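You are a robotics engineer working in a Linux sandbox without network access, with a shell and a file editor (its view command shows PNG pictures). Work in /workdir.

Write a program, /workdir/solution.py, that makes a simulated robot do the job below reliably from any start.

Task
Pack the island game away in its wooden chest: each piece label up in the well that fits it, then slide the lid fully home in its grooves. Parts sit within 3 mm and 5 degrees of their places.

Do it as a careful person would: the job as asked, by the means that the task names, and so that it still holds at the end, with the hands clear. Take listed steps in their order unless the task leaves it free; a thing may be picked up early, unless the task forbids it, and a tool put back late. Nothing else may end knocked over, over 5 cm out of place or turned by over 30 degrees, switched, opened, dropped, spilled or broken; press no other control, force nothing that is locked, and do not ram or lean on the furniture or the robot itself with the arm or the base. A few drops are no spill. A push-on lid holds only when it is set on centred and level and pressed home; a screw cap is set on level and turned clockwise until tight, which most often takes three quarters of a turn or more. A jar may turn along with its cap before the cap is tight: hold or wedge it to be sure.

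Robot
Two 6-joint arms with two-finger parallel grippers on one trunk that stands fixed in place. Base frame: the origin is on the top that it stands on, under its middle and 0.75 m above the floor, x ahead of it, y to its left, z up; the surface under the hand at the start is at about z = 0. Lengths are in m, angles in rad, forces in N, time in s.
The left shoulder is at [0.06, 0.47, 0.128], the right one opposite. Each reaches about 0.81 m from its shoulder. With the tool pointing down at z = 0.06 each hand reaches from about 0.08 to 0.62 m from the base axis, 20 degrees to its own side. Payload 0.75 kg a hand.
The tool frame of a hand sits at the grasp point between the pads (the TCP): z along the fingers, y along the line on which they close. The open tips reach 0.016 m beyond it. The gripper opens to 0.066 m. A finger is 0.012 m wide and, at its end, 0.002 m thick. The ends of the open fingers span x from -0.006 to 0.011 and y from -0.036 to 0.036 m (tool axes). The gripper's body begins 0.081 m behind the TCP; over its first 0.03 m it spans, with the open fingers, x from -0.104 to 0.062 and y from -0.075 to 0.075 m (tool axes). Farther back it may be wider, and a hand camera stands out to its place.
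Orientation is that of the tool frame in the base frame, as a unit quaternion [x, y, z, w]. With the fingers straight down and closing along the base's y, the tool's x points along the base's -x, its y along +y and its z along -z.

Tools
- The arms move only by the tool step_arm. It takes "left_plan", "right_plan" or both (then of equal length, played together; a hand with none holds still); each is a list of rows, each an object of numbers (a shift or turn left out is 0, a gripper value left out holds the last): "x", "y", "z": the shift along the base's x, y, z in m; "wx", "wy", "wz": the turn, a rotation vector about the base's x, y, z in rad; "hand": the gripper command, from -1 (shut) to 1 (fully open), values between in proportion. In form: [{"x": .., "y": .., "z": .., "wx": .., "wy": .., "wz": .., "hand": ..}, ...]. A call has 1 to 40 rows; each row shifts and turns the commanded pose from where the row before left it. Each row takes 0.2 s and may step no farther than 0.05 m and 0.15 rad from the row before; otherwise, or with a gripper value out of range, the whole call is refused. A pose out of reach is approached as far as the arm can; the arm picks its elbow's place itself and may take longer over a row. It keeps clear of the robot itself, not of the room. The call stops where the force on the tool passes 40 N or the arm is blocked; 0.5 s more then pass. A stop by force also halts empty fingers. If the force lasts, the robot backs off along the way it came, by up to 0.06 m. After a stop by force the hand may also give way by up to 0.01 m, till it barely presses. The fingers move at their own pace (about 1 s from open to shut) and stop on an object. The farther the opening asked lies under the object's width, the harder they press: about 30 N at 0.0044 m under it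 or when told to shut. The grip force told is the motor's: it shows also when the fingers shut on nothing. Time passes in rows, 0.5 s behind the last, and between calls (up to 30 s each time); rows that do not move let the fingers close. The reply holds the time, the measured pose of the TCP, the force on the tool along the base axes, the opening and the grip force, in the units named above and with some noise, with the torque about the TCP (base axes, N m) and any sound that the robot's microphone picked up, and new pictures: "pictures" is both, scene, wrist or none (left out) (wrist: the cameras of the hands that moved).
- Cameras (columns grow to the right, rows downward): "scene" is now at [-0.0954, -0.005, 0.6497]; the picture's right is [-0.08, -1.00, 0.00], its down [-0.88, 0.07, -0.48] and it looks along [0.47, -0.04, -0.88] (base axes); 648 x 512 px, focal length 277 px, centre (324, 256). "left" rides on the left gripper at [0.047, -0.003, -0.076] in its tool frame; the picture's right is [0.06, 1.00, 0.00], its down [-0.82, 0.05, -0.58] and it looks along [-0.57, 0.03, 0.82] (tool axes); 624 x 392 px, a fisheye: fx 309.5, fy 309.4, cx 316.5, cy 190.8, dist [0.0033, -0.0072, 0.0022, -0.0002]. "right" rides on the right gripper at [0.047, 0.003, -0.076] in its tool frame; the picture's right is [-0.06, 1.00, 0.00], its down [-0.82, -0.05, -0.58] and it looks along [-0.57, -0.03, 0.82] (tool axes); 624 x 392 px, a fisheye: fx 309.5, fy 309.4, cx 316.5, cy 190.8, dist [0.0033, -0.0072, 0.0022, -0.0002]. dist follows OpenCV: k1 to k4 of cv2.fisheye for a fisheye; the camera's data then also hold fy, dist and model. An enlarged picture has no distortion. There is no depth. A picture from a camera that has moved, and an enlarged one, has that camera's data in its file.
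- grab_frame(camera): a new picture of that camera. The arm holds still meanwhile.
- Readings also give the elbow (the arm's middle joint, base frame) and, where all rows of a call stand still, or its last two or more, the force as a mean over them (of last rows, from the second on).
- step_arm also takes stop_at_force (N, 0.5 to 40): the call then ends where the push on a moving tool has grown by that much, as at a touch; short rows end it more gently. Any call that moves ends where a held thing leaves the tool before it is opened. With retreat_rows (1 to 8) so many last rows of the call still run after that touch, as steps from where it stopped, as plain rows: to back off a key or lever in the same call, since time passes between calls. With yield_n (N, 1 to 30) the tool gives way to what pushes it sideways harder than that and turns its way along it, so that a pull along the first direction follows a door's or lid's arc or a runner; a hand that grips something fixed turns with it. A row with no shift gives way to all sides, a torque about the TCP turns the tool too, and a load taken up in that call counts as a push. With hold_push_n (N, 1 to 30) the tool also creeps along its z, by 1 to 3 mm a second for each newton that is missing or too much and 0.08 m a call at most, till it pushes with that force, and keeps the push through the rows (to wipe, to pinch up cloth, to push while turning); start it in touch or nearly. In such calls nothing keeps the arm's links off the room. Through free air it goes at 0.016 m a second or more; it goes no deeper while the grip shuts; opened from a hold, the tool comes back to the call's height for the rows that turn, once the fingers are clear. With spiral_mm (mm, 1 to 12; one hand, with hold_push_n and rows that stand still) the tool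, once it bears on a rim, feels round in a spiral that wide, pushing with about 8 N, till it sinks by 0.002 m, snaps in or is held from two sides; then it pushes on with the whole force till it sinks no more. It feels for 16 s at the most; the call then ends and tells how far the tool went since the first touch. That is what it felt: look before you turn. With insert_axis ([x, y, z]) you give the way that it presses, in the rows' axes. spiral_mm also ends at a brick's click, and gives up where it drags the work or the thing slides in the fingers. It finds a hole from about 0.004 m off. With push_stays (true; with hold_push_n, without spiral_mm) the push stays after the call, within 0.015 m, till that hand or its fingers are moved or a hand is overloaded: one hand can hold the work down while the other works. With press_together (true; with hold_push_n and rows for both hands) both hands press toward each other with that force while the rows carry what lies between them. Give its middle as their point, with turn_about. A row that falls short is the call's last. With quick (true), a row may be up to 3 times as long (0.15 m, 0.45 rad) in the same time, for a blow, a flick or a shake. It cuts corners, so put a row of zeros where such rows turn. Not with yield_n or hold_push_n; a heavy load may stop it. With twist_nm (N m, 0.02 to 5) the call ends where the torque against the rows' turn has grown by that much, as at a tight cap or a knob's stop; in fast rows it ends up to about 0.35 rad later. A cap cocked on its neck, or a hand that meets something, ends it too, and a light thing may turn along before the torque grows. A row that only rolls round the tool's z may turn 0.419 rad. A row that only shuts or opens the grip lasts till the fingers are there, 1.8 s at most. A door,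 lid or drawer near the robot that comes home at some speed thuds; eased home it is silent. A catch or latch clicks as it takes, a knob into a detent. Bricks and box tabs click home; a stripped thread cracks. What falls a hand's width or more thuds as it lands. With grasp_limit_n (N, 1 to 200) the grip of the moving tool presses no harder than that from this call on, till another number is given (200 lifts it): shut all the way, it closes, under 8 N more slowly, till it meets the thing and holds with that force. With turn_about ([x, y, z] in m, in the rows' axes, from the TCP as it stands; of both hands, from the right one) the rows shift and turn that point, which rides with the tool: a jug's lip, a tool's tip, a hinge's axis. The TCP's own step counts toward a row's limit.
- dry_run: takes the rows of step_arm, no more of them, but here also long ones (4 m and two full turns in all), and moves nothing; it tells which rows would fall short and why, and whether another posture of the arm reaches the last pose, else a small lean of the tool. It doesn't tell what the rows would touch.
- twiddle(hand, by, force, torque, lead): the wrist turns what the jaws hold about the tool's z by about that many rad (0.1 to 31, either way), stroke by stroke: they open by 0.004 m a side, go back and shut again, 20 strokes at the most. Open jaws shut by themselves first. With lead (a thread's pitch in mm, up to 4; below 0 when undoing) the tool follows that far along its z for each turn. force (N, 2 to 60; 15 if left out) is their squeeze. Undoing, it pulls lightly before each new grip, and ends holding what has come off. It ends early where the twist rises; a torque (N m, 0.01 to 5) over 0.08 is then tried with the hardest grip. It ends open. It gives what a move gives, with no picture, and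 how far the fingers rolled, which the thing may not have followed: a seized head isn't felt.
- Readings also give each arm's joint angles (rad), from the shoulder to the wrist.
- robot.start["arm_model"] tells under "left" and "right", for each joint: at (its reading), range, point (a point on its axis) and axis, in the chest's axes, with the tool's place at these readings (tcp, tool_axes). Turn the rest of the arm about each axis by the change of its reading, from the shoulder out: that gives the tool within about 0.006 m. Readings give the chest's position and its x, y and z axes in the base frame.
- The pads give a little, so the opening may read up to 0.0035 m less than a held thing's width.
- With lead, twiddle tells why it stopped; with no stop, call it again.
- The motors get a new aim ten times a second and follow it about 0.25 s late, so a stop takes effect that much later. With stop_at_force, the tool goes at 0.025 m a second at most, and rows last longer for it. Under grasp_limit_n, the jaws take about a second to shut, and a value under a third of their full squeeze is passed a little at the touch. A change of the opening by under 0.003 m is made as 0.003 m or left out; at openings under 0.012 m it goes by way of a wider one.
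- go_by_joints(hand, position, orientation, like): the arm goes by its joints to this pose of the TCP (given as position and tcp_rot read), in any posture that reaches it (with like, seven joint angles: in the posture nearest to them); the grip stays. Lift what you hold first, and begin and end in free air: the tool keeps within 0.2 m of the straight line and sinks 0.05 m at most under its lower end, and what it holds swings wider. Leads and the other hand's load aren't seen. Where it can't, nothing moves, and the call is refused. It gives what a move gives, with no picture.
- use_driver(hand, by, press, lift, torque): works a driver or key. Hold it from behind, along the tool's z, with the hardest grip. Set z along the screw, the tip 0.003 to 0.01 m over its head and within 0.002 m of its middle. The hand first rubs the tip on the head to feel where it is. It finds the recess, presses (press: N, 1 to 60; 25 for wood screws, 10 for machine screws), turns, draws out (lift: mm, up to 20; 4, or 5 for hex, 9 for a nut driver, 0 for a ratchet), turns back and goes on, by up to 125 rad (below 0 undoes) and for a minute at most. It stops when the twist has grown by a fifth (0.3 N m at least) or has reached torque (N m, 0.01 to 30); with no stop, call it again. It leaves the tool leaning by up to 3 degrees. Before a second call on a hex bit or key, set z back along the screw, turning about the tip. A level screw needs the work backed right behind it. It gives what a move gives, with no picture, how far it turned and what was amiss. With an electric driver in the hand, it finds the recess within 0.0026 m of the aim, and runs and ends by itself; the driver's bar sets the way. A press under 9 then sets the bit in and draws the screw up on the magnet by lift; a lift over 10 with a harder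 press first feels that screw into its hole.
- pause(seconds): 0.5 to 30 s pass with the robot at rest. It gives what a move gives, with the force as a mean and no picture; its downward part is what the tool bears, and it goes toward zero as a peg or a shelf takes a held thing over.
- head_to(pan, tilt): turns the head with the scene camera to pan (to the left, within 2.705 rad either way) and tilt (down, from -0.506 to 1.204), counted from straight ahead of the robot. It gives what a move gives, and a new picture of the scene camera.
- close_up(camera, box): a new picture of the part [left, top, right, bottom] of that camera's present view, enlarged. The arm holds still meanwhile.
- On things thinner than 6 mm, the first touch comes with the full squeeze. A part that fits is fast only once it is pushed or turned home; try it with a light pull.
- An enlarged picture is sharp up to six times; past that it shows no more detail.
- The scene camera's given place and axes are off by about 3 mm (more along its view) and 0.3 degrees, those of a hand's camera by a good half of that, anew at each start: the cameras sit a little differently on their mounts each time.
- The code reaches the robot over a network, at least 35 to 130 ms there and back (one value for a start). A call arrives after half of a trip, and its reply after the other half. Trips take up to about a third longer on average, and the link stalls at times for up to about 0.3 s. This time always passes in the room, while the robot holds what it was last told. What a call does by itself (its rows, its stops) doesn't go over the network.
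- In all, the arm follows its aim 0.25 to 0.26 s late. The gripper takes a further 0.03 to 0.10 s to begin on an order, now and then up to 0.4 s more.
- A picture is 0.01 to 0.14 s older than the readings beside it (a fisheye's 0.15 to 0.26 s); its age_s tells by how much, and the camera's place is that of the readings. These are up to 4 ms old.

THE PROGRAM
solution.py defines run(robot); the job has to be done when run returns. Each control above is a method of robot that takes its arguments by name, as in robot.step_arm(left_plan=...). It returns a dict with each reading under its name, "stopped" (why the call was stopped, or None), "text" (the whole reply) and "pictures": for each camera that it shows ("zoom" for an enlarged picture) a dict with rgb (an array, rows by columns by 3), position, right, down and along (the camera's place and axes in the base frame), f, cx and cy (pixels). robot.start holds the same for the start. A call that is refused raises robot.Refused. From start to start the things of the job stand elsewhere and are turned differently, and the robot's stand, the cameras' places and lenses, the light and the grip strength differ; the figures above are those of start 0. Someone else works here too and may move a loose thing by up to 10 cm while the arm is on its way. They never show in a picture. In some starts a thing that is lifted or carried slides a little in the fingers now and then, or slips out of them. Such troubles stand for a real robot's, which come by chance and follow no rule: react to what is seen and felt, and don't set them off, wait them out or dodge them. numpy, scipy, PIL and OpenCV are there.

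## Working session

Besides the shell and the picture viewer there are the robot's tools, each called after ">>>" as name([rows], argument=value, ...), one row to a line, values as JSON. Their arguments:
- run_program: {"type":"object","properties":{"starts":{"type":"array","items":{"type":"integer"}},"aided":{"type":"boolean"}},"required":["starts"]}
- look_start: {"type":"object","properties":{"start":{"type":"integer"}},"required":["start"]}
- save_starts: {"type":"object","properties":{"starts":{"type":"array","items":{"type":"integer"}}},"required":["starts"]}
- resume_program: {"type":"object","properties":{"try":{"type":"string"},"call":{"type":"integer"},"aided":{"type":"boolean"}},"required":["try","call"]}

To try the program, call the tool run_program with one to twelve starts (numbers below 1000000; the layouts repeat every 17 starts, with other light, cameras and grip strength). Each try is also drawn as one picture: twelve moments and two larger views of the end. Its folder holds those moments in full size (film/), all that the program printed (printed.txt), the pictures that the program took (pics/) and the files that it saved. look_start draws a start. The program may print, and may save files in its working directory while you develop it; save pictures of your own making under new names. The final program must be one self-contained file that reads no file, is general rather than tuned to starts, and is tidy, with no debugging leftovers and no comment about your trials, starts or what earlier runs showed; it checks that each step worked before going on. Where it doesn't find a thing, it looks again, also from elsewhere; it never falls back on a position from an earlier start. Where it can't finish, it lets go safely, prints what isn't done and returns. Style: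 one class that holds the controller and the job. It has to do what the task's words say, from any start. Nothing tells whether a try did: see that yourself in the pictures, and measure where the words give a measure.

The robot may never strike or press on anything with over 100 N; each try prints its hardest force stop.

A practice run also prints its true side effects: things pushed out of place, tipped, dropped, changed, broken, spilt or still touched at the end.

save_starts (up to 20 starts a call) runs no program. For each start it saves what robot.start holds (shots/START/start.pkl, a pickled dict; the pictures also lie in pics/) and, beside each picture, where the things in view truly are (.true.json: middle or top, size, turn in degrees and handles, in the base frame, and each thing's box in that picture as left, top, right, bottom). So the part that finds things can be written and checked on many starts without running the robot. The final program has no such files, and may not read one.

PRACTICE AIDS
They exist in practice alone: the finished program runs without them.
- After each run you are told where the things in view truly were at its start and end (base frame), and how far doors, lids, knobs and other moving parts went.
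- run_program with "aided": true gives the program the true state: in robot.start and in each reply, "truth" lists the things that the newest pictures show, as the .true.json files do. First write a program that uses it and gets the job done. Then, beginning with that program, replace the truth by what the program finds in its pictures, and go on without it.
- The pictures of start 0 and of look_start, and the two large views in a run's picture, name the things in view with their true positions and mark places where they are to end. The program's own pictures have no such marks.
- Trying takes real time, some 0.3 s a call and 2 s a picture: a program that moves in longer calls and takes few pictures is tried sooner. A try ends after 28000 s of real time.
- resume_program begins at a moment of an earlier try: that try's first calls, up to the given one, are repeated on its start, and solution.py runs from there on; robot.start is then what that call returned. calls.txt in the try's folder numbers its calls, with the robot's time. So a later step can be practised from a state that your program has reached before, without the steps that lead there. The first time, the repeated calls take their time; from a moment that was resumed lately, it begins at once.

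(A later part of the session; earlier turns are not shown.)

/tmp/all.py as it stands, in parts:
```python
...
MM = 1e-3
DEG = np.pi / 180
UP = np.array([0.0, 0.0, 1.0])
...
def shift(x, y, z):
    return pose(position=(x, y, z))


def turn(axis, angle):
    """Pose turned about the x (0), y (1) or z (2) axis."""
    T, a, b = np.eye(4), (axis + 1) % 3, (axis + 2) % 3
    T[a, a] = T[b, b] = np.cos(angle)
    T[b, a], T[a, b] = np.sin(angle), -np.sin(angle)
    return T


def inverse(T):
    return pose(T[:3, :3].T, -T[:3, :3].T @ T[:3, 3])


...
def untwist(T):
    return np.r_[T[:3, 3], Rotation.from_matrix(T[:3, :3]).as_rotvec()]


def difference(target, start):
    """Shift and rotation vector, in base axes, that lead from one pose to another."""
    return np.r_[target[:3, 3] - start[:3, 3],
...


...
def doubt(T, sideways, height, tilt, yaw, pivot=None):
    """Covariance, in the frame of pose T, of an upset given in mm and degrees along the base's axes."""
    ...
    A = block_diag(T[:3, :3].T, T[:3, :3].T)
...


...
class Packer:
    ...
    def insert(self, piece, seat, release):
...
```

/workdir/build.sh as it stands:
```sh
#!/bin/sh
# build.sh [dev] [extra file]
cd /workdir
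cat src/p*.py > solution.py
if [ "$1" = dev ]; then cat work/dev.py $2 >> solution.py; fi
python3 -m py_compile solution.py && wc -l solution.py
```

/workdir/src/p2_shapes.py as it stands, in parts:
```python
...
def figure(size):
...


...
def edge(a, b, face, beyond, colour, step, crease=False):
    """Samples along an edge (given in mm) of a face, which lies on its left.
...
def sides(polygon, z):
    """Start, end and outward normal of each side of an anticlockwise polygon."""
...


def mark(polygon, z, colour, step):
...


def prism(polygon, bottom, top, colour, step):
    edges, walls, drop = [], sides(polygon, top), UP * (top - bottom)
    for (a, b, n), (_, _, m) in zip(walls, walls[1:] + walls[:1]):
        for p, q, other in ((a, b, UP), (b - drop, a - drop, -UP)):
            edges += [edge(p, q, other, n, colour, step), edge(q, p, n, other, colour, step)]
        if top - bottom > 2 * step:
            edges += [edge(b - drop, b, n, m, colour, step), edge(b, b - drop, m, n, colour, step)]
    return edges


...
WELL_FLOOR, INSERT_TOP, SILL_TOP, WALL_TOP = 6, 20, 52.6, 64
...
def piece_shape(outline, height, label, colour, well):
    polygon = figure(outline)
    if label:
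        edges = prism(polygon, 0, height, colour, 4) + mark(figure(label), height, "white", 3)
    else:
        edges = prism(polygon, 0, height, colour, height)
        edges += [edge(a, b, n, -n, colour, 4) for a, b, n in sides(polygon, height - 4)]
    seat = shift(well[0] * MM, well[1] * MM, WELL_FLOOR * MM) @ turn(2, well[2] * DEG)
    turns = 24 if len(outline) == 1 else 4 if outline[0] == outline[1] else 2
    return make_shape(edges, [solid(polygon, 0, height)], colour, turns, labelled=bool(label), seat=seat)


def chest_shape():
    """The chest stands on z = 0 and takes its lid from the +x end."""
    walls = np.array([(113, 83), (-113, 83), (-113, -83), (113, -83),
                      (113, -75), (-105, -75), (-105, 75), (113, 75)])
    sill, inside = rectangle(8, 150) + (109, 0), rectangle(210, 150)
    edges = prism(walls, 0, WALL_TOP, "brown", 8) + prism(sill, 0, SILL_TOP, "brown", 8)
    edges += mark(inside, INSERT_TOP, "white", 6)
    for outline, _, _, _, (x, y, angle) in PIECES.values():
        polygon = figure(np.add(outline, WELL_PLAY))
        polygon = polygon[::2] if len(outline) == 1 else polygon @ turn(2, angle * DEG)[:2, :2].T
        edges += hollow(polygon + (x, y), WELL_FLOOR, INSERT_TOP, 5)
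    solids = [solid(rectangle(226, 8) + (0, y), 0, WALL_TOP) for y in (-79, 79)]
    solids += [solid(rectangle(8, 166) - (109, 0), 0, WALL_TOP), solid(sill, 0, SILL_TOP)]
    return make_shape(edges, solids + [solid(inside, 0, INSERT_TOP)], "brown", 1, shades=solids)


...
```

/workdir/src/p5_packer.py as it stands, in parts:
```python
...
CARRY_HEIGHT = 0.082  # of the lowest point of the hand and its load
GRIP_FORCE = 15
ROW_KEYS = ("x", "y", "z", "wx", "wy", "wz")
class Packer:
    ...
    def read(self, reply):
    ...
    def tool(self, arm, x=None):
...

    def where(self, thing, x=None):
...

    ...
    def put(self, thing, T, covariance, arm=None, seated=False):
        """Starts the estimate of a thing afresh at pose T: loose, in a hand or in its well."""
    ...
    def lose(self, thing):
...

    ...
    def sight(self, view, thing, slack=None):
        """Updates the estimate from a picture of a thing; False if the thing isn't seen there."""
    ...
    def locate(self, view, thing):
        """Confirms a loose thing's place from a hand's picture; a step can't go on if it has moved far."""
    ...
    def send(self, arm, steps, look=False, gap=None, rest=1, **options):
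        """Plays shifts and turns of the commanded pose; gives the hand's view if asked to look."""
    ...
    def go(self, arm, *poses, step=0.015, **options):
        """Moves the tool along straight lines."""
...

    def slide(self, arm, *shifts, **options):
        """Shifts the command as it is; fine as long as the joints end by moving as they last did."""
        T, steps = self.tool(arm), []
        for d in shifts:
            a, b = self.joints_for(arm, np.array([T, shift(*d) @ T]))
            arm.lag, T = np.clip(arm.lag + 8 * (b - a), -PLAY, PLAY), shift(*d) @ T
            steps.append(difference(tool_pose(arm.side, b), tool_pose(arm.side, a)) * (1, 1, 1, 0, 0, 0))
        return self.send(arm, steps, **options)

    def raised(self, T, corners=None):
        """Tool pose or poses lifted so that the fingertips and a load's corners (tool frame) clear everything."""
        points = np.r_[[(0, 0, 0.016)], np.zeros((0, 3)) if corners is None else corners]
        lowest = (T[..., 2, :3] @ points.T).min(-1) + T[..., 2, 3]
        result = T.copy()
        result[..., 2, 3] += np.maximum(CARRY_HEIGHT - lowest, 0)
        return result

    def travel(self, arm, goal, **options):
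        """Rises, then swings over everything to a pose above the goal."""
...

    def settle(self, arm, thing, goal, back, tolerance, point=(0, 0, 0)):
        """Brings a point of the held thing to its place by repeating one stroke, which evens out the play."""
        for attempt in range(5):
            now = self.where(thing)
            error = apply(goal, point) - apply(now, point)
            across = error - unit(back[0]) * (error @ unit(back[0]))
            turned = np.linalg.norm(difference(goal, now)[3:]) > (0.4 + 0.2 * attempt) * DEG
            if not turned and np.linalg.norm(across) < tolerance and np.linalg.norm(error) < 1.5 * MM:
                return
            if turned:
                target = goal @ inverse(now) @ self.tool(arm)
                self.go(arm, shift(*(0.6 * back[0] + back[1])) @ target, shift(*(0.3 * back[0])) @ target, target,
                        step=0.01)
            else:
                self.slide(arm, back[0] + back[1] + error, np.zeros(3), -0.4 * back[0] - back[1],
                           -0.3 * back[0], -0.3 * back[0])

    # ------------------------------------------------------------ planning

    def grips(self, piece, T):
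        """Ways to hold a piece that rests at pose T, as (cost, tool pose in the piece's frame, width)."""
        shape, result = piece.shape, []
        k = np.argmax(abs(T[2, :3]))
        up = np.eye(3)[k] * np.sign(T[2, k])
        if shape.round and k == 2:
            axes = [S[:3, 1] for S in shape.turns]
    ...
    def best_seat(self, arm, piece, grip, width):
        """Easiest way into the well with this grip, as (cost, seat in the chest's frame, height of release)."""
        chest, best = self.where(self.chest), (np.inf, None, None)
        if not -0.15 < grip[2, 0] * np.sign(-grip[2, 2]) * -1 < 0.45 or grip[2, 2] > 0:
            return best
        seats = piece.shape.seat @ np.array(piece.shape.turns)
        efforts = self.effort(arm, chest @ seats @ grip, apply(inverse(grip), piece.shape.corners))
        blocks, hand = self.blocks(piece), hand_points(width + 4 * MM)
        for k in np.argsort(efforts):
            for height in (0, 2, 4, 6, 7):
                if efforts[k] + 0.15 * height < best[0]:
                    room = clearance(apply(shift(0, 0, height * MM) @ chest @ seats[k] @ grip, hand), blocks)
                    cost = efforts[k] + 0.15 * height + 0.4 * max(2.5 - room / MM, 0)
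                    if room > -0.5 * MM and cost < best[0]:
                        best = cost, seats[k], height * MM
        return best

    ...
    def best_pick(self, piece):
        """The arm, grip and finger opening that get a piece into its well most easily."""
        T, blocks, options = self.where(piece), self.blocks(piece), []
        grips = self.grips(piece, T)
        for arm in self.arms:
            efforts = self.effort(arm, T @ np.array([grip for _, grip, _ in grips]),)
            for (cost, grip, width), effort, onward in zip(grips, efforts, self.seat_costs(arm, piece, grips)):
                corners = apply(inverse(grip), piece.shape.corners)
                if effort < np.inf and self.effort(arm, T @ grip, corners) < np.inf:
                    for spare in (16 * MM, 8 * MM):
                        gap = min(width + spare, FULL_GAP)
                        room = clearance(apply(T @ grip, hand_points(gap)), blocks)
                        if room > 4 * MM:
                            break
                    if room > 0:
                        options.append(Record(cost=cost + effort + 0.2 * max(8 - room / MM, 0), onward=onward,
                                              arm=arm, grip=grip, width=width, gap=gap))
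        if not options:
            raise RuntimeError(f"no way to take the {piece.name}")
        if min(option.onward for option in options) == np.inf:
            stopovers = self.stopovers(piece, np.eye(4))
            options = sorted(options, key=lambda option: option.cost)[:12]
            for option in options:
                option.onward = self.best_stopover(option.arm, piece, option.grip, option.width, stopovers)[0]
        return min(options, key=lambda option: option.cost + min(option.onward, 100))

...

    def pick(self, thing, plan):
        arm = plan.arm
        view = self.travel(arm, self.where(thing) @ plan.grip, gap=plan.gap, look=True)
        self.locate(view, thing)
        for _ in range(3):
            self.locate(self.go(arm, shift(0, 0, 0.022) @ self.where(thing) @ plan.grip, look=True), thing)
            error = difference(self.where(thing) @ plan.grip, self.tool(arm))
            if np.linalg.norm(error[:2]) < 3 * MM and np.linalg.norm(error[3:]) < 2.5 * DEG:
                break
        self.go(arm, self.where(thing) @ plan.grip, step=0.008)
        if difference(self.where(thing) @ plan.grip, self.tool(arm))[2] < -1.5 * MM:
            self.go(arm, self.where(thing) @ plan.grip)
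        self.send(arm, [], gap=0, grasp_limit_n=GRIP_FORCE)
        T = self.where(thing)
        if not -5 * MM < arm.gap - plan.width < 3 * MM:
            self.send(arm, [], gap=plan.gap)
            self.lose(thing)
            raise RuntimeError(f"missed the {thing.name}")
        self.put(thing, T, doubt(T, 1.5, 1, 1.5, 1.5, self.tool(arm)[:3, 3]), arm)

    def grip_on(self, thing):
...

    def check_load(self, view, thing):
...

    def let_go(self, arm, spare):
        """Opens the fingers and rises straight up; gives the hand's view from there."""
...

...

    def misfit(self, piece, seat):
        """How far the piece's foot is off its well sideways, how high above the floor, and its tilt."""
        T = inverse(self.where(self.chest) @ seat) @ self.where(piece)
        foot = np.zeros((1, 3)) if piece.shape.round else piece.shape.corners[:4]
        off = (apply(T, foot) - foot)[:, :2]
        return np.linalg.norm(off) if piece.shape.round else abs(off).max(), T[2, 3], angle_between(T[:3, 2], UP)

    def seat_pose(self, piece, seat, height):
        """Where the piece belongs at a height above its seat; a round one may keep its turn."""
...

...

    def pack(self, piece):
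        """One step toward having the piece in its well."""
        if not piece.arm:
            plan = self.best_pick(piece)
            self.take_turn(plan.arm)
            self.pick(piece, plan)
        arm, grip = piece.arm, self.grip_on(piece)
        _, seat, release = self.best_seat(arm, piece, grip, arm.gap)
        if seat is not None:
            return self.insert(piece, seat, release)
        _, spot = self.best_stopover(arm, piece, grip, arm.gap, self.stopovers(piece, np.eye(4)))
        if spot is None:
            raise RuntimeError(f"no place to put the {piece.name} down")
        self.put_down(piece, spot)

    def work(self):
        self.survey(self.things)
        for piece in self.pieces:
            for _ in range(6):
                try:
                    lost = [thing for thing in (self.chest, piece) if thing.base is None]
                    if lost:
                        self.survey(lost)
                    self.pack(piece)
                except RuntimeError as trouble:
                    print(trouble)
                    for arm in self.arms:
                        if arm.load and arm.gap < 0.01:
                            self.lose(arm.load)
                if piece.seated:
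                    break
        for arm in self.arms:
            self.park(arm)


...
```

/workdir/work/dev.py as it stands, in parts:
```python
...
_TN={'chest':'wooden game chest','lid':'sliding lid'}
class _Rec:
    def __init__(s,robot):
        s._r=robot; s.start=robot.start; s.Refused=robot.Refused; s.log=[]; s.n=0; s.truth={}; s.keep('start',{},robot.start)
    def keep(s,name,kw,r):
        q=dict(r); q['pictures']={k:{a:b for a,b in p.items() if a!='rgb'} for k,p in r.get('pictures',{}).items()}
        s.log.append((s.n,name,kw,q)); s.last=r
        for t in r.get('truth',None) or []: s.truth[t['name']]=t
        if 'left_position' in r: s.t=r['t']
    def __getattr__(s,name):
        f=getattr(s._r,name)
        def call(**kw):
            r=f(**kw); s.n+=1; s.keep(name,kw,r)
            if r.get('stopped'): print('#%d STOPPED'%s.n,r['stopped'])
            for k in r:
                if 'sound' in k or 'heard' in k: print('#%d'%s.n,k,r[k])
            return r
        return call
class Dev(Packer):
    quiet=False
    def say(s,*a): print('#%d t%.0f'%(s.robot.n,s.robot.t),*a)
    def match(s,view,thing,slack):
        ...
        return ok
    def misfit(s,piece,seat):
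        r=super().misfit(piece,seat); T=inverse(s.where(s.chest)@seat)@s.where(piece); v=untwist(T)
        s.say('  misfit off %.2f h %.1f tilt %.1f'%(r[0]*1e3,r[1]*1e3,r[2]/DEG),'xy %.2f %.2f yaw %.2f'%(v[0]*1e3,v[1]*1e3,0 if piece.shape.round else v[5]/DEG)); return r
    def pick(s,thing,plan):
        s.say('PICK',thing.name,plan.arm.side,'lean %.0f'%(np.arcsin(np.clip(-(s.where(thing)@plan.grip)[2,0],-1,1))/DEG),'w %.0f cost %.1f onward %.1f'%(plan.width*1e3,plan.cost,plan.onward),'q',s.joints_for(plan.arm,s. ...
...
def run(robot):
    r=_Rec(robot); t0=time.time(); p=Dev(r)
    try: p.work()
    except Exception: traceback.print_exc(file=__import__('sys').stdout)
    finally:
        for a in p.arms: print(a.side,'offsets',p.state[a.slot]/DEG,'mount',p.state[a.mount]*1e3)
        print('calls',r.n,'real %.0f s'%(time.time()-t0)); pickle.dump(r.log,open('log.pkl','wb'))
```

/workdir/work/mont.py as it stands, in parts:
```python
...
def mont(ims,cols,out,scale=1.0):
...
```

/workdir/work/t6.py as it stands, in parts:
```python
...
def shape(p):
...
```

```bash
cd /workdir && grep -n "coin" runs/008_start0/printed.txt | cut -c1-175 | head -50; ls runs/008_start0/*.jpg | tr '\n' ' ' | sed 's#runs/008_start0/##g'
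```

```text
1:#0 t0 SURVEY ['chest', 'lid', 'ship box', 'pawn box', 'coin tin', 'map tile box', 'dice cup', 'tide card box', 'sand timer']
6:#9 t13   see head coin tin  OK sup 0.66 con 0.39 n112 surp 0 inn [ 1.   1.2 -0.6] [-0.  -0.   0.4] vs truth [ 8.5  6.1 -2.7] tilt 0
189:#261 t512 PICK coin tin right lean 0 w 34 cost 0.3 onward 0.0 q [ 0.5 -0.2  2.4 -0.1  0.9 -0.1]
190:#262 t517   see right coin tin  OK sup 0.76 con 0.56 n112 surp 0 inn [-0.4  1.3  0.7] [ 0.3 -0.2 -1.6] vs truth [12.2  3.2 -1.2] tilt 0
191:#263 t518   see right coin tin  OK sup 0.63 con 0.54 n112 surp 0 inn [0.  0.1 0.8] [-0.   0.2 -1.3] vs truth [12.   3.2 -1. ] tilt 0
192:#264 t520   see right coin tin  OK sup 0.62 con 0.55 n112 surp 1 inn [ 0.  -0.2  0.2] [-0.1  0.1  1.3] vs truth [11.7  3.1 -0.9] tilt 0
194:#266 t523 INSERT coin tin release 0 q [ 1.   0.4  1.6 -0.1  1.1 -0.6]
195:#267 t528   see right coin tin held OK sup 0.73 con 0.44 n80 surp 0 inn [-0.  -0.   0.2] [-0.7 -0.1  0.3] vs truth [11.7  3.6 -2.6] tilt 0
197:#268 t530   see right coin tin held OK sup 0.55 con 0.39 n79 surp 44 inn [ 0.2 -1.7  0.9] [-1.5 -0.6  0.9] vs truth [10.7  3.7 -0.4] tilt 1
200:#274 t541   see right coin tin held OK sup 0.64 con 0.43 n81 surp 39 inn [-0.6  1.5 -1. ] [1.4 0.5 0.4] vs truth [10.3  3.8 -1.1] tilt 2
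203:#280 t551   see right coin tin held OK sup 0.62 con 0.43 n82 surp 33 inn [ 0.9  1.3 -2.6] [ 1.6 -0.9  0.3] vs truth [11.6  5.5 -2.3] tilt 1
206:#286 t561   see right coin tin held OK sup 0.68 con 0.42 n82 surp 47 inn [-0. -2.  1.] [-2.6 -0.2  0.6] vs truth [11.7  3.5 -0.8] tilt 1
209:#292 t572   see right coin tin held OK sup 0.62 con 0.45 n83 surp 30 inn [-1.   0.7 -0.5] [ 0.8  1.4 -0.3] vs truth [11.1  4.  -1.6] tilt 3
214:#294 t576 INSERT coin tin release 0 q [ 1.   0.4  1.6 -0.1  1.1 -0.1]
215:#295 t580   see right coin tin held FAIL sup 0.24 con 0.18 n75 surp 2239 inn [-5.9 -3.7 -9.2] [8.2 8.7 0.1] vs truth [14.3  2.5 72.2] tilt 19
216:#295 t580   see right coin tin held FAIL sup 0.27 con 0.17 n73 surp 4223 inn [ -8.2  -3.6 -11.6] [ 7.6 16.1  0.8] vs truth [14.3  2.5 72.2] tilt 19
217:the coin tin is not seen in the hand
218:#295 t580 SURVEY ['coin tin']
219:#310 t592   see head coin tin  OK sup 0.45 con 0.36 n24 surp 0 inn [ 4.8 -3.1  2.2] [-0.  -0.1  2.1] vs truth [ 156.6 -219.5   -6.5] tilt 19
220:#310 t592 PICK coin tin right lean 0 w 34 cost 0.4 onward 0.0 q [ 0.4  0.3  1.8 -0.1  1.1 -0.5]
221:#311 t602   see right coin tin  FAIL sup 0.16 con 0.12 n92 surp 2 inn [-11.2   5.4  -5.3] [-0.2  0.9  0.2] vs truth [ 156.6 -219.5   -6.5] tilt 19
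222:the coin tin is not where it was
223:#311 t602 SURVEY ['coin tin']
224:#326 t613   see head coin tin  OK sup 0.42 con 0.31 n21 surp 0 inn [ 3.  15.4 -3.1] [0.2 0.  0.2] vs truth [ 158.6 -230.4   -8.6] tilt 19
225:#326 t613 PICK coin tin right lean -0 w 34 cost 0.3 onward 0.0 q [ 0.4  0.3  1.8 -0.1  1.1 -0.2]
226:#327 t622   see right coin tin  FAIL sup 0.15 con 0.12 n91 surp 5 inn [-14.5  18.2 -11.1] [-0.1  1.8  0.7] vs truth [ 158.6 -230.4   -8.6] tilt 19
227:the coin tin is not where it was
228:#327 t622 SURVEY ['coin tin']
229:#342 t632   see head coin tin  OK sup 0.43 con 0.24 n30 surp 0 inn [ 2.9 14.6 -2.9] [0.2 0.  0.7] vs truth [ 158.6 -235.3   -8.4] tilt 19
230:#342 t632 PICK coin tin right lean -0 w 34 cost 0.3 onward 0.0 q [ 0.4  0.3  1.8 -0.1  1.1  0. ]
231:#343 t641   see right coin tin  FAIL sup 0.13 con 0.06 n93 surp 4 inn [-15.4  19.1   5.5] [0.6 0.  0.7] vs truth [ 158.6 -235.3   -8.4] tilt 19
232:the coin tin is not where it was
233:#343 t641 SURVEY ['coin tin']
v010.jpg v011.jpg v012.jpg v015.jpg v016.jpg v022.jpg v026.jpg v027.jpg v034.jpg v040.jpg v046.jpg v052.jpg v058.jpg v064.jpg v065.jpg v066.jpg v067.jpg v074.jpg v080.jpg v086.jpg v092.jpg v098.jpg v099.jpg v106.jpg v107.jpg v114.jpg v115.jpg v117.jpg v118.jpg v119.jpg v122.jpg v123.jpg v129.jpg v135.jpg v141.jpg v147.jpg v153.jpg v159.jpg v164.jpg v165.jpg v172.jpg v173.jpg v174.jpg v180.jpg v186.jpg v192.jpg v198.jpg v204.jpg v210.jpg v211.jpg v218.jpg v224.jpg v225.jpg v226.jpg v232.jpg v238.jpg v244.jpg v250.jpg v256.jpg v257.jpg v259.jpg v261.jpg v262.jpg v263.jpg v264.jpg v267.jpg v268.jpg v274.jpg v280.jpg v286.jpg v292.jpg v295.jpg v311.jpg v327.jpg v343.jpg 
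```

```bash
cd /workdir && sed -n 186,216p runs/008_start0/printed.txt | cut -c1-150; cat work/mont.py; cd runs/008_start0; python3 ../../work/mont.py /tmp/m.png 2 1.3 v264.jpg v268.jpg v292.jpg v295.jpg; ls pics | sed -n 1,12p
```

```text
#259 t497   see left pawn box  OK sup 0.91 con 0.65 n76 surp 2 inn [-0.9 -1.3 -0.5] [-0.2  0.9 -0.2] vs truth [12.   3.7 -0.7] tilt 0
#259 t497   DONE pawn box [-1.1  0.7 -0.8  0.9  0.1 -0.2]
#261 t512   see right chest  OK sup 0.79 con 0.40 n394 surp 1 inn [ -4.2 -20.4  -5. ] [-4.1 -1.3  4.8] vs truth [11.3  3.7  0.1] tilt 0
#261 t512 PICK coin tin right lean 0 w 34 cost 0.3 onward 0.0 q [ 0.5 -0.2  2.4 -0.1  0.9 -0.1]
#262 t517   see right coin tin  OK sup 0.76 con 0.56 n112 surp 0 inn [-0.4  1.3  0.7] [ 0.3 -0.2 -1.6] vs truth [12.2  3.2 -1.2] tilt 0
#263 t518   see right coin tin  OK sup 0.63 con 0.54 n112 surp 0 inn [0.  0.1 0.8] [-0.   0.2 -1.3] vs truth [12.   3.2 -1. ] tilt 0
#264 t520   see right coin tin  OK sup 0.62 con 0.55 n112 surp 1 inn [ 0.  -0.2  0.2] [-0.1  0.1  1.3] vs truth [11.7  3.1 -0.9] tilt 0
#266 t523   held gap 32.9 force 13.7 grip err [ 0.1  1.1  0.5 -0.1  0.2 -0.6]
#266 t523 INSERT coin tin release 0 q [ 1.   0.4  1.6 -0.1  1.1 -0.6]
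#267 t528   see right coin tin held OK sup 0.73 con 0.44 n80 surp 0 inn [-0.  -0.   0.2] [-0.7 -0.1  0.3] vs truth [11.7  3.6 -2.6] tilt 0
#267 t528   see right chest  OK sup 0.75 con 0.41 n306 surp 0 inn [ 0.8 -0.5 -1.3] [-0.2 -0.1 -0. ] vs truth [11.   3.5  0.1] tilt 0
#268 t530   see right coin tin held OK sup 0.55 con 0.39 n79 surp 44 inn [ 0.2 -1.7  0.9] [-1.5 -0.6  0.9] vs truth [10.7  3.7 -0.4] tilt 1
#268 t530   see right chest  OK sup 0.64 con 0.31 n244 surp 0 inn [0.  0.4 0.4] [ 0. -0. -0.] vs truth [11.   3.6  0. ] tilt 0
#268 t530   misfit off 2.90 h 18.3 tilt 1.2 xy -2.34 1.71 yaw 0.00
#274 t541   see right coin tin held OK sup 0.64 con 0.43 n81 surp 39 inn [-0.6  1.5 -1. ] [1.4 0.5 0.4] vs truth [10.3  3.8 -1.1] tilt 2
#274 t541   see right chest  OK sup 0.71 con 0.33 n240 surp 0 inn [-0.2 -0.2  0.4] [ 0. -0. -0.] vs truth [11.   3.6  0.1] tilt 0
#274 t541   misfit off 2.00 h 16.7 tilt 1.4 xy 1.98 0.25 yaw 0.00
#280 t551   see right coin tin held OK sup 0.62 con 0.43 n82 surp 33 inn [ 0.9  1.3 -2.6] [ 1.6 -0.9  0.3] vs truth [11.6  5.5 -2.3] tilt 1
#280 t551   see right chest  OK sup 0.67 con 0.32 n244 surp 0 inn [-0.2 -0.4  0.4] [-0.  -0.  -0.1] vs truth [10.9  3.5  0.1] tilt 0
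#280 t551   misfit off 1.64 h 13.5 tilt 1.7 xy 1.35 -0.94 yaw 0.00
#286 t561   see right coin tin held OK sup 0.68 con 0.42 n82 surp 47 inn [-0. -2.  1.] [-2.6 -0.2  0.6] vs truth [11.7  3.5 -0.8] tilt 1
#286 t561   see right chest  OK sup 0.66 con 0.36 n248 surp 0 inn [-0.  -0.2 -0. ] [ 0.1 -0.   0. ] vs truth [10.9  3.4  0.1] tilt 0
#286 t561   misfit off 2.43 h 19.2 tilt 2.7 xy -2.32 -0.72 yaw 0.00
#292 t572   see right coin tin held OK sup 0.62 con 0.45 n83 surp 30 inn [-1.   0.7 -0.5] [ 0.8  1.4 -0.3] vs truth [11.1  4.  -1.6] tilt 3
#292 t572   see right chest  OK sup 0.70 con 0.32 n250 surp 0 inn [-0.1 -0.3  0.2] [ 0. -0. -0.] vs truth [10.8  3.3  0.1] tilt 0
#292 t572   misfit off 3.32 h 19.3 tilt 2.0 xy 3.06 1.29 yaw 0.00
#294 STOPPED stopped in row 6 (right hand): the held thing left the tool; the commanded pose is now the measured one
stopped in row 6 (right hand): the held thing left the tool; the commanded pose is now the measured one
#294 t576 INSERT coin tin release 0 q [ 1.   0.4  1.6 -0.1  1.1 -0.1]
#295 t580   see right coin tin held FAIL sup 0.24 con 0.18 n75 surp 2239 inn [-5.9 -3.7 -9.2] [8.2 8.7 0.1] vs truth [14.3  2.5 72.2] tilt 19
#295 t580   see right coin tin held FAIL sup 0.27 con 0.17 n73 surp 4223 inn [ -8.2  -3.6 -11.6] [ 7.6 16.1  0.8] vs truth [14.3  2.5 72.2] tilt 19
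import sys,cv2,numpy as np
def mont(ims,cols,out,scale=1.0):
    h=max(i.shape[0] for i in ims); w=max(i.shape[1] for i in ims)
    rows=-(-len(ims)//cols)
    M=np.zeros((rows*h,cols*w,3),np.uint8)
    for k,i in enumerate(ims):
        M[k//cols*h:k//cols*h+i.shape[0],k%cols*w:k%cols*w+i.shape[1]]=i
    if scale!=1: M=cv2.resize(M,None,fx=scale,fy=scale,interpolation=cv2.INTER_AREA)
    cv2.imwrite(out,M)
if __name__=='__main__':
    mont([cv2.imread(f) for f in sys.argv[4:]],int(sys.argv[2]),sys.argv[1],float(sys.argv[3]))
000_left.json
000_left.png
000_right.json
000_right.png
000_scene.json
000_scene.png
005_scene.json
005_scene.png
006_zoom.json
006_zoom.png
007_zoom.json
007_zoom.png
```

View /tmp/m.png

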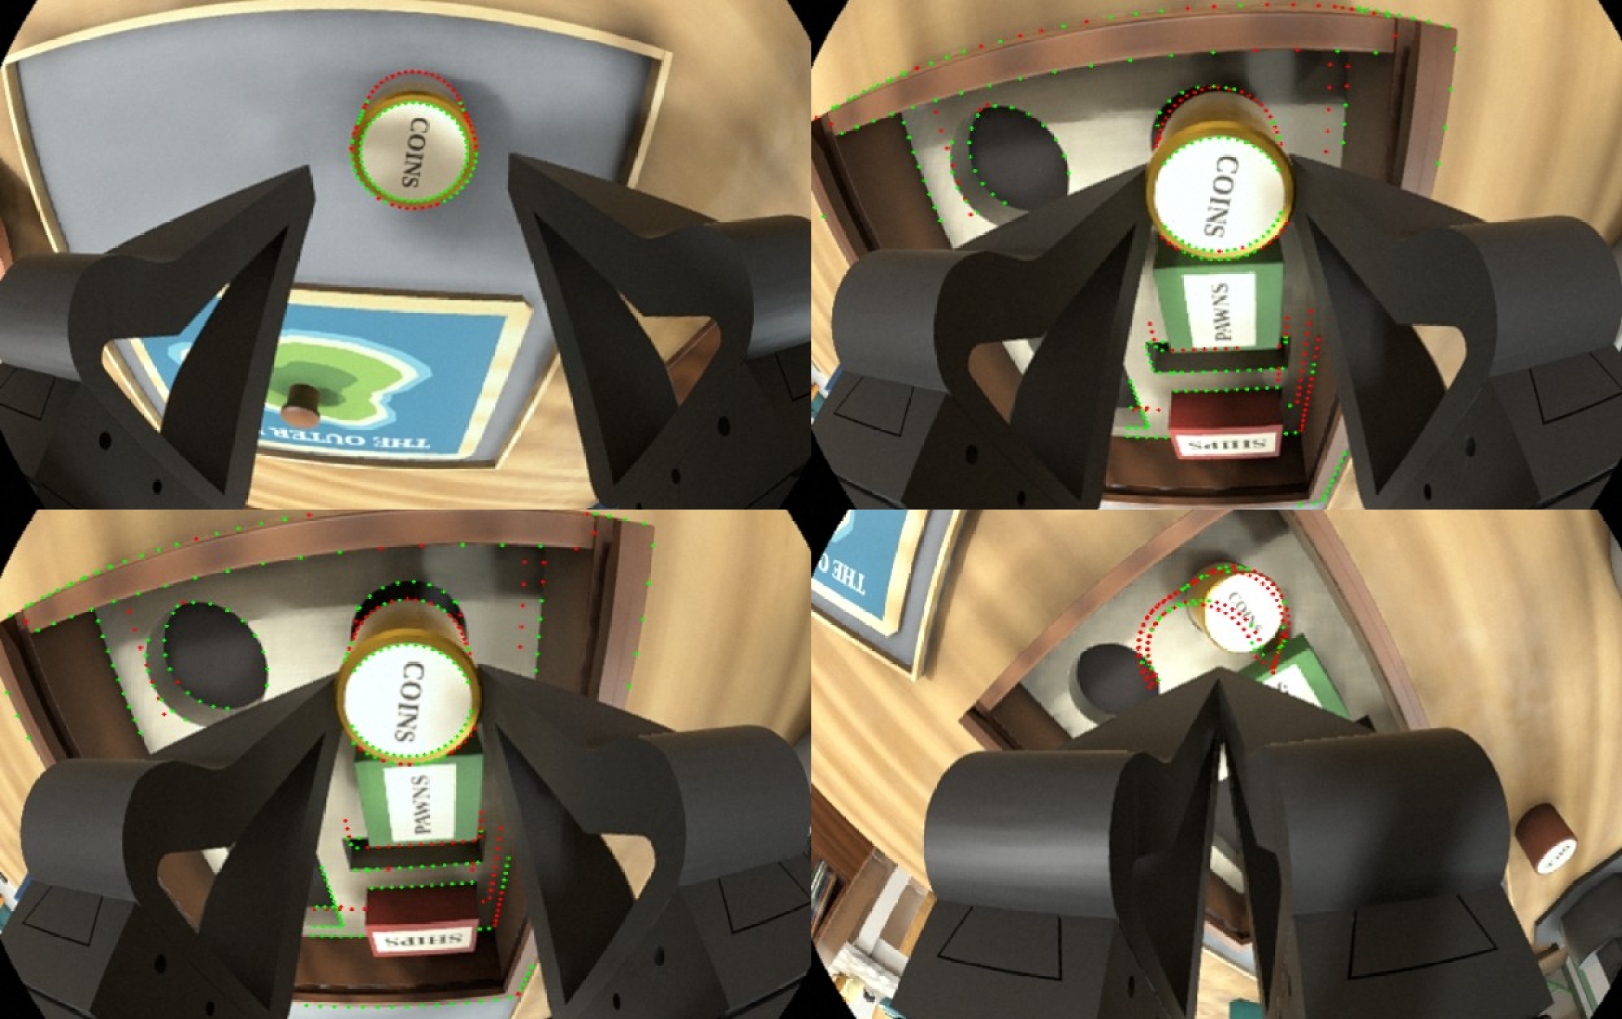

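```bash
cd /workdir/runs/008_start0; ls pics | grep png | sed -n '60,80p' | tr '\n' ' '; python3 - <<'E'
import cv2,glob,numpy as np
fs=sorted(glob.glob('pics/*_right.png'))
print(fs)
ims=[]
for f in fs[2:10]:
    im=cv2.imread(f)[40:220,225:405]
    ims.append(cv2.resize(im,None,fx=2.2,fy=2.2,interpolation=cv2.INTER_CUBIC))
import sys; sys.path.insert(0,'/workdir/work')
from mont import mont
mont(ims,4,'/tmp/m.png')
E
```

```text
249_left.png 257_left.png 263_left.png 264_left.png 265_left.png 272_left.png 278_left.png 285_left.png 291_left.png 297_left.png 298_left.png 301_left.png 303_right.png 304_right.png 305_right.png 306_right.png 310_right.png 311_right.png 317_right.png 324_right.png 330_right.png ['pics/000_right.png', 'pics/303_right.png', 'pics/304_right.png', 'pics/305_right.png', 'pics/306_right.png', 'pics/310_right.png', 'pics/311_right.png', 'pics/317_right.png', 'pics/324_right.png', 'pics/330_right.png', 'pics/336_right.png', 'pics/339_right.png', 'pics/356_right.png', 'pics/372_right.png', 'pics/388_right.png']
```

View /tmp/m.png

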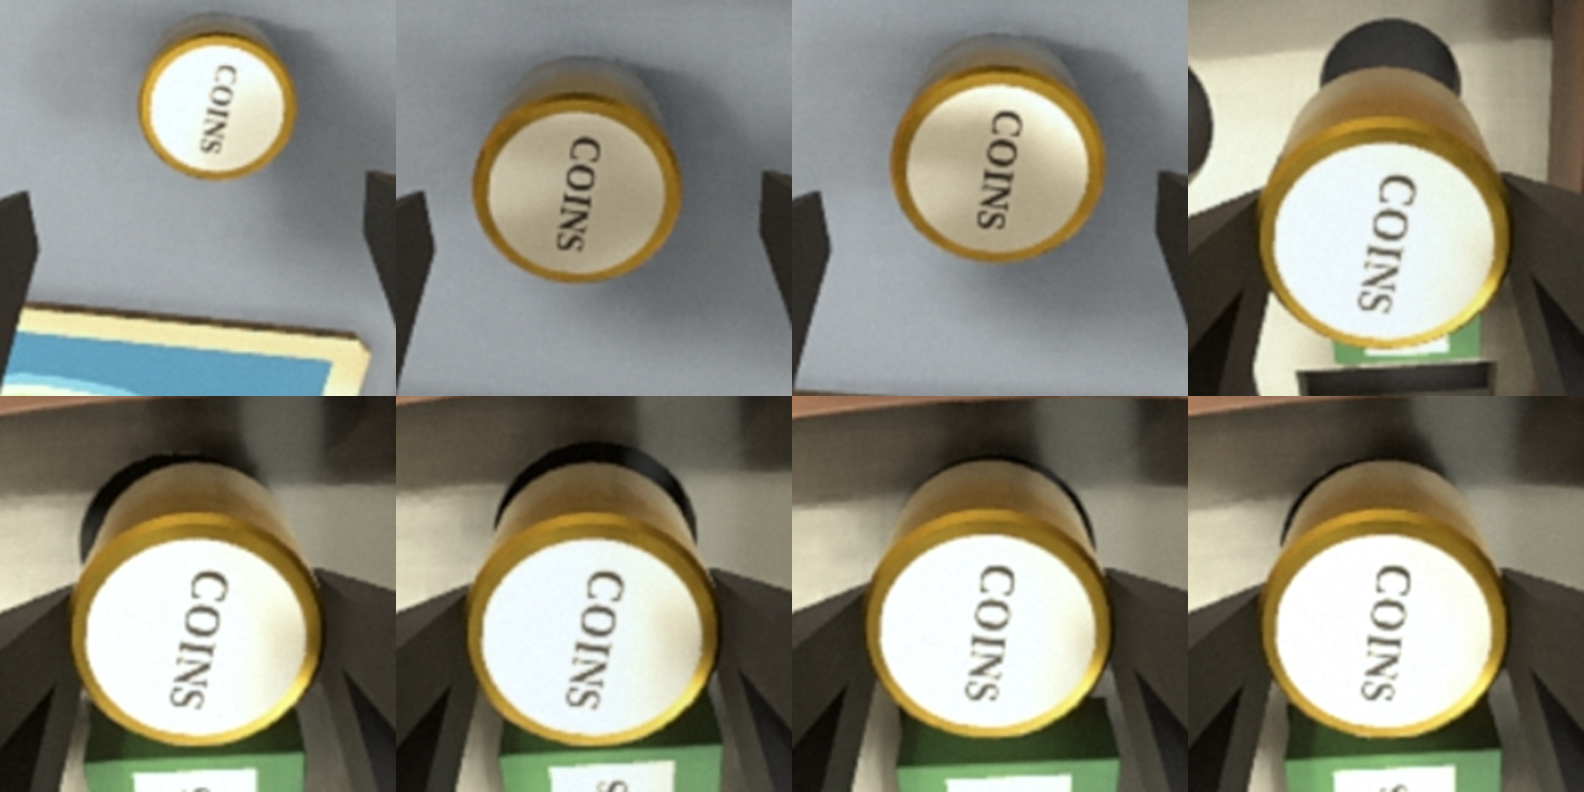

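```bash
cd /workdir && python3 - <<'E'
import re
p=open('src/p2_shapes.py').read()
p=p.replace('''def prism(polygon, bottom, top, colour, step):
    edges, walls, drop = [], sides(polygon, top), UP * (top - bottom)
    for (a, b, n), (_, _, m) in zip(walls, walls[1:] + walls[:1]):
        for p, q, other in ((a, b, UP), (b - drop, a - drop, -UP)):
            edges += [edge(p, q, other, n, colour, step), edge(q, p, n, other, colour, step)]
''','''def prism(polygon, bottom, top, colour, step, foot=None):
    edges, walls, drop = [], sides(polygon, top), UP * (top - bottom)
    for (a, b, n), (_, _, m) in zip(walls, walls[1:] + walls[:1]):
        for p, q, other, tint in ((a, b, UP, colour), (b - drop, a - drop, -UP, foot or colour)):
            edges += [edge(p, q, other, n, colour, step), edge(q, p, n, other, tint, step)]
''')
p=p.replace('''        edges = prism(polygon, 0, height, colour, 4) + mark(figure(label), height, "white", 3)
''','''        mirrors = colour == "yellow"  # the tin's foot shows by its brightness only
        edges = prism(polygon, 0, height, colour, 4, "white" if mirrors else None)
        edges += mark(figure(label), height, "white", 3)
''')
p=p.replace('''    edges += mark(inside, INSERT_TOP, "white", 6)
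''','''    edges = [e[(abs(e[:, :2]) > (106 * MM, 76 * MM)).any(1) | (e[:, 2] > INSERT_TOP * MM)] for e in edges]
    edges += mark(inside, INSERT_TOP, "white", 6)
''')
open('src/p2_shapes.py','w').write(p)

p=open('src/p5_packer.py').read()
a=p.index('    def slide(self'); b=p.index('    def raised(self')
p=p[:a]+'''    def nudge(self, arm, move, pivot, **options):
        """One small shift and turn about a point, added to the command as it stands."""
        lever = self.tool(arm)[:3, 3] - pivot
        return self.send(arm, [np.r_[move[:3] + np.cross(move[3:], lever), move[3:]]], rest=0, **options)

'''+p[b:]
a=p.index('    def settle(self'); b=p.index('    # ------------------------------------------------------------ planning')
p=p[:a]+p[b:]
a=p.index('    def misfit(self'); b=p.index('    def pack(self')
p=p[:a]+'''    def seat_pose(self, piece, seat):
        """Where the piece belongs; a round one may keep its turn."""
        T = self.where(self.chest) @ seat
        return T @ turn(2, untwist(inverse(T) @ self.where(piece))[5]) if piece.shape.round else T

    def misfit(self, piece, seat):
        """The move that would seat the piece, how far its foot is off sideways, and the foot's highest point."""
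        move, radius = difference(self.seat_pose(piece, seat), self.where(piece)), piece.shape.size[0] / 2
        tilt = np.linalg.norm(move[3:5])
        off = np.linalg.norm(move[:2]) + radius * (0.7 * abs(move[5]) + max(tilt - 1.5 * DEG, 0))
        return move, off, radius * tilt - move[2]

    def check_approach(self, view, piece):
        self.check_load(view, piece)
        self.covariance[self.chest.slot, self.chest.slot] += doubt(np.eye(4), 0.3, 0, 0, 0.1)
        self.locate(view, self.chest)

    def land(self, piece, seat, release):
        """Steers the foot into its well in small steps, bearing on the rim only lightly; True once it is in."""
        rim, lead, balked, looked = (INSERT_TOP - WELL_FLOOR) * MM, 0, 0, True
        for step in range(45):
            move, off, height = self.misfit(piece, seat)
            inside = height < rim - 3 * MM
            done = inside and (-move[2] < release + 1 * MM or lead > 7 * MM)
            if done and looked:
                return True
            if inside:
                drop = np.clip(-move[2] - release, 0, 3 * MM)
            elif off < (0.55 + 0.02 * step) * MM:
                drop = np.clip(5 * MM - lead, 0, 2 * MM)
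                balked += drop < 0.5 * MM
            elif off > 1.5 * MM and -move[2] < rim + 0.5 * MM:
                drop = -1.5 * MM
            else:
                drop = np.clip(-move[2] - rim - 0.5 * MM - 1.5 * off, 0, np.clip(4 * MM - lead, 0, 2 * MM))
            feel = min(0.15 * balked, 1.2) * MM * np.array([np.cos(0.8 * balked), np.sin(0.8 * balked)])
            sideways = np.clip(0.8 * (move[:2] + feel * (not inside)), -2.5 * MM, 2.5 * MM)
            turning = 0.6 * move[3:] * (abs(move[3:]) > np.array([0.7, 0.7, 0.15]) * DEG)
            looked = done or step % 3 == 2
            before = self.where(piece)[:3, 3]
            view = self.nudge(piece.arm, np.r_[sideways, -drop, turning] * (not done), before, look=looked)
            lead = max(lead + drop + self.where(piece)[2, 3] - before[2], 0)
            if looked:
                self.check_approach(view, piece)
        return False

    def insert(self, piece, seat, release):
        arm = piece.arm
        self.check_approach(self.travel(arm, self.where(self.chest) @ seat @ self.grip_on(piece), look=True), piece)
        hover = shift(0, 0, (INSERT_TOP - WELL_FLOOR + 9) * MM) @ self.seat_pose(piece, seat) @ self.grip_on(piece)
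        self.check_approach(self.go(arm, shift(0, 0, 0.04) @ hover, hover, step=0.01, look=True), piece)
        if not self.land(piece, seat, release):
            raise RuntimeError(f"the {piece.name} doesn't go into its well")
        T = self.seat_pose(piece, seat)
        view = self.let_go(arm, 5 * MM)
        self.sight(view, self.chest)
        self.put(piece, T, doubt(T, 1, 3, 2, 1), seated=True)
        if not self.sight(view, piece):
            self.lose(piece)
            raise RuntimeError(f"the {piece.name} is not seen in its well")

'''+p[b:]
p=p.replace("GRIP_FORCE = 15","GRIP_FORCE = 30")
p=p.replace("if not -0.15 < grip[2, 0] * np.sign(-grip[2, 2]) * -1 < 0.45 or grip[2, 2] > 0:","if grip[2, 2] > 0 or not -0.15 < -grip[2, 0] < 0.45:")
p=p.replace("for _, grip, _ in grips]),)","for _, grip, _ in grips]))")
p=p.replace('''                    self.pack(piece)
''','''                    if piece.base is not None:
                        self.pack(piece)
''')
open('src/p5_packer.py','w').write(p)

p=open('work/dev.py').read()
a=p.index("    def misfit(s"); b=p.index("    def pick(s")
p=p[:a]+'''    def misfit(s,piece,seat):
        r=super().misfit(piece,seat); m=r[0]
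        s.say('  misfit off %.2f h %.1f tilt %.1f'%(r[1]*1e3,-m[2]*1e3,np.linalg.norm(m[3:5])/DEG),'xy %.2f %.2f yaw %.2f'%(m[0]*1e3,m[1]*1e3,m[5]/DEG),'F',np.array(s.robot.last.get(piece.arm.side+'_wrist_force',[0])) if piece.arm else ''); return r
'''+p[b:]
p=p.replace("print('calls',r.n,'real %.0f s'%(time.time()-t0))","print('calls',r.n,'real %.0f s'%(time.time()-t0),'seated',sum(q.seated for q in p.pieces))")
# keep the reply short: details go to a file
p=p.replace("def say(s,*a): print('#%d t%.0f'%(s.robot.n,s.robot.t),*a)","def say(s,*a): print('#%d t%.0f'%(s.robot.n,s.robot.t),*a,file=_LOG,flush=True)")
p=p.replace("class _Rec:","_LOG=open('dev.txt','w')\n_print=print\ndef print(*a,**k):\n    _print(*a,**k)\n    if 'file' not in k: _print('>>',*a,file=_LOG,flush=True)\nclass _Rec:")
p=p.replace("""        for a in p.arms: print(a.side,'offsets',p.state[a.slot]/DEG,'mount',p.state[a.mount]*1e3)\n""","""        for a in p.arms: p.say(a.side,'offsets',p.state[a.slot]/DEG,'mount',p.state[a.mount]*1e3)\n""")
open('work/dev.py','w').write(p)
E
./build.sh dev
```

```text
1167 solution.py
```

>>> run_program(starts=[0,1,2], aided=true)

```text
start 0: the program ran to its end; ended at 588 s after 312 calls; force stops 0; side effects: game cup is still touched; picture: runs/011_start0/film.png
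truly, at the start (base frame, m): wooden game chest middle [0.325, -0.043, 0.032], turned -91.0 degrees; map tile box middle [0.572, 0.059, 0.02], turned -177.0 degrees; dice cup middle [0.159, 0.19, 0.022], turned 34.0 degrees; sand timer middle [0.007, -0.151, 0.022], turned -1.0 degrees; ship box middle [0.343, 0.315, 0.023], turned 171.0 degrees; tide card box middle [0.552, 0.335, 0.022], turned -167.0 degrees; pawn box middle [0.254, 0.191, 0.022], turned -111.0 degrees; coin tin middle [0.252, -0.354, 0.021], turned 16.0 degrees; sliding lid middle [0.413, -0.346, 0.017], turned -70.0 degrees; parts tray middle [0.34, 0.245, 0.006], turned -90.0 degrees; parts tray middle [0.368, -0.363, 0.006], turned -70.0 degrees
truly, at the end (base frame, m): wooden game chest middle [0.325, -0.042, 0.032], turned -91.0 degrees; map tile box middle [0.363, 0.008, 0.026], turned 89.0 degrees; dice cup middle [0.263, 0.624, 0.178], turned 134.0 degrees; sand timer middle [0.363, -0.062, 0.028], turned -14.0 degrees; ship box middle [0.293, 0.03, 0.024], turned -91.0 degrees; tide card box middle [0.552, 0.335, 0.022], turned -167.0 degrees; pawn box middle [0.29, -0.062, 0.023], turned -92.0 degrees; coin tin middle [0.289, -0.113, 0.022], turned 49.0 degrees; sliding lid middle [0.413, -0.346, 0.017], turned -70.0 degrees; orange walking shorts middle [0.397, -0.712, 0.028], its own corners (two of the hem, then the upper outer ends) [[0.434, -0.735, 0.001], [0.426, -0.641, 0.001], [0.44, -0.628, 0.044], [0.463, -0.754, 0.011]], the middle of its top edge [0.406, -0.629, 0.051], 22% lying open; folded shorts middle [0.122, -0.751, 0.024], turned -89.0 degrees; folded shorts middle [0.104, -0.765, 0.008], turned -91.0 degrees; parts tray middle [0.368, -0.363, 0.006], turned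 -70.0 degrees; parts tray middle [0.34, 0.245, 0.006], turned -90.0 degrees
the map tile box doesn't go into its well
missed the dice cup
missed the dice cup
missed the dice cup
missed the dice cup
missed the dice cup
missed the dice cup
the tide card box is not where it was
the tide card box is not where it was
the tide card box is not where it was
the tide card box is not where it was
the tide card box is not where it was
the tide card box is not where it was
calls 312 real 769 s seated 5

start 1: the program ran to its end; ended at 556 s after 276 calls; force stops 0; side effects: game cup is still touched; picture: runs/011_start1/film.png
truly, at the start (base frame, m): wooden game chest middle [0.305, -0.04, 0.032], turned -90.0 degrees; map tile box middle [0.329, 0.165, 0.025], turned 137.0 degrees; dice cup middle [0.12, 0.215, 0.022], turned 171.0 degrees; sand timer middle [0.296, -0.279, 0.027], turned 3.0 degrees; ship box middle [0.574, 0.335, 0.018], turned 139.0 degrees; tide card box middle [0.415, 0.206, 0.027], turned 144.0 degrees; pawn box middle [0.529, 0.101, 0.017], turned 22.0 degrees; coin tin middle [0.18, -0.106, 0.016], turned 76.0 degrees; sliding lid middle [0.422, -0.307, 0.017], turned -91.0 degrees; parts tray middle [0.34, 0.245, 0.006], turned -90.0 degrees; parts tray middle [0.374, -0.306, 0.006], turned -91.0 degrees
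truly, at the end (base frame, m): wooden game chest middle [0.305, -0.04, 0.032], turned -91.0 degrees; map tile box middle [0.342, 0.01, 0.026], turned 89.0 degrees; dice cup middle [0.288, 0.619, 0.221], turned -75.0 degrees; sand timer middle [0.343, -0.061, 0.028], turned 19.0 degrees; ship box middle [0.274, 0.032, 0.024], turned -91.0 degrees; tide card box middle [0.414, 0.206, 0.027], turned 144.0 degrees; pawn box middle [0.27, -0.06, 0.023], turned 89.0 degrees; coin tin middle [0.271, -0.113, 0.022], turned 150.0 degrees; sliding lid middle [0.422, -0.307, 0.017], turned -91.0 degrees; orange walking shorts middle [0.397, -0.712, 0.028], its own corners (two of the hem, then the upper outer ends) [[0.434, -0.735, 0.001], [0.426, -0.641, 0.001], [0.44, -0.628, 0.044], [0.463, -0.754, 0.011]], the middle of its top edge [0.406, -0.629, 0.051], 22% lying open; folded shorts middle [0.122, -0.751, 0.024], turned -89.0 degrees; folded shorts middle [0.104, -0.766, 0.008], turned -91.0 degrees; parts tray middle [0.374, -0.306, 0.006], turned -91.0 degrees; parts tray middle [0.34, 0.245, 0.006], turned -90.0 degrees
the ship box has moved
missed the dice cup
missed the dice cup
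missed the dice cup
missed the dice cup
missed the dice cup
missed the dice cup
missed the tide card box
missed the tide card box
missed the tide card box
#223 STOPPED stopped in row 17 (left hand): the held thing left the tool; the commanded pose is now the measured one
stopped in row 17 (left hand): the held thing left the tool; the commanded pose is now the measured one
missed the tide card box
missed the tide card box
calls 276 real 687 s seated 5

start 2: the program ran to its end; ended at 477 s after 265 calls; force stops 0; side effects: game cup is still touched; picture: runs/011_start2/film.png
truly, at the start (base frame, m): wooden game chest middle [0.323, -0.03, 0.032], turned -93.0 degrees; map tile box middle [0.313, 0.325, 0.025], turned 38.0 degrees; dice cup middle [0.559, 0.29, 0.022], turned -162.0 degrees; sand timer middle [0.258, -0.439, 0.027], turned 84.0 degrees; ship box middle [0.577, 0.027, 0.018], turned -19.0 degrees; tide card box middle [0.238, 0.436, 0.022], turned 122.0 degrees; pawn box middle [0.128, 0.32, 0.017], turned -87.0 degrees; coin tin middle [0.283, -0.241, 0.021], turned -41.0 degrees; sliding lid middle [0.404, -0.344, 0.017], turned -87.0 degrees; parts tray middle [0.34, 0.245, 0.006], turned -90.0 degrees; parts tray middle [0.356, -0.347, 0.006], turned -87.0 degrees
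truly, at the end (base frame, m): wooden game chest middle [0.324, -0.03, 0.032], turned -93.0 degrees; map tile box middle [0.363, 0.018, 0.026], turned 87.0 degrees; dice cup middle [0.271, 0.613, 0.156], turned -118.0 degrees; sand timer middle [0.361, -0.053, 0.028], turned 135.0 degrees; ship box middle [0.294, 0.043, 0.024], turned -93.0 degrees; tide card box middle [0.239, 0.436, 0.022], turned 122.0 degrees; pawn box middle [0.29, -0.049, 0.029], turned -3.0 degrees; coin tin middle [0.286, -0.102, 0.022], turned 4.0 degrees; sliding lid middle [0.404, -0.344, 0.017], turned -87.0 degrees; orange walking shorts middle [0.397, -0.712, 0.028], its own corners (two of the hem, then the upper outer ends) [[0.434, -0.735, 0.001], [0.426, -0.641, 0.001], [0.44, -0.628, 0.044], [0.463, -0.754, 0.011]], the middle of its top edge [0.406, -0.629, 0.051], 22% lying open; folded shorts middle [0.122, -0.751, 0.024], turned -89.0 degrees; folded shorts middle [0.104, -0.766, 0.008], turned -91.0 degrees; parts tray middle [0.356, -0.347, 0.006], turned -87.0 degrees; parts tray middle [0.34, 0.245, 0.006], turned -90.0 degrees
missed the dice cup
missed the dice cup
missed the dice cup
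missed the dice cup
missed the dice cup
missed the dice cup
the tide card box is not where it was
the tide card box is not where it was
the tide card box is not where it was
the tide card box is not where it was
the tide card box is not where it was
the tide card box is not where it was
calls 265 real 619 s seated 5
```

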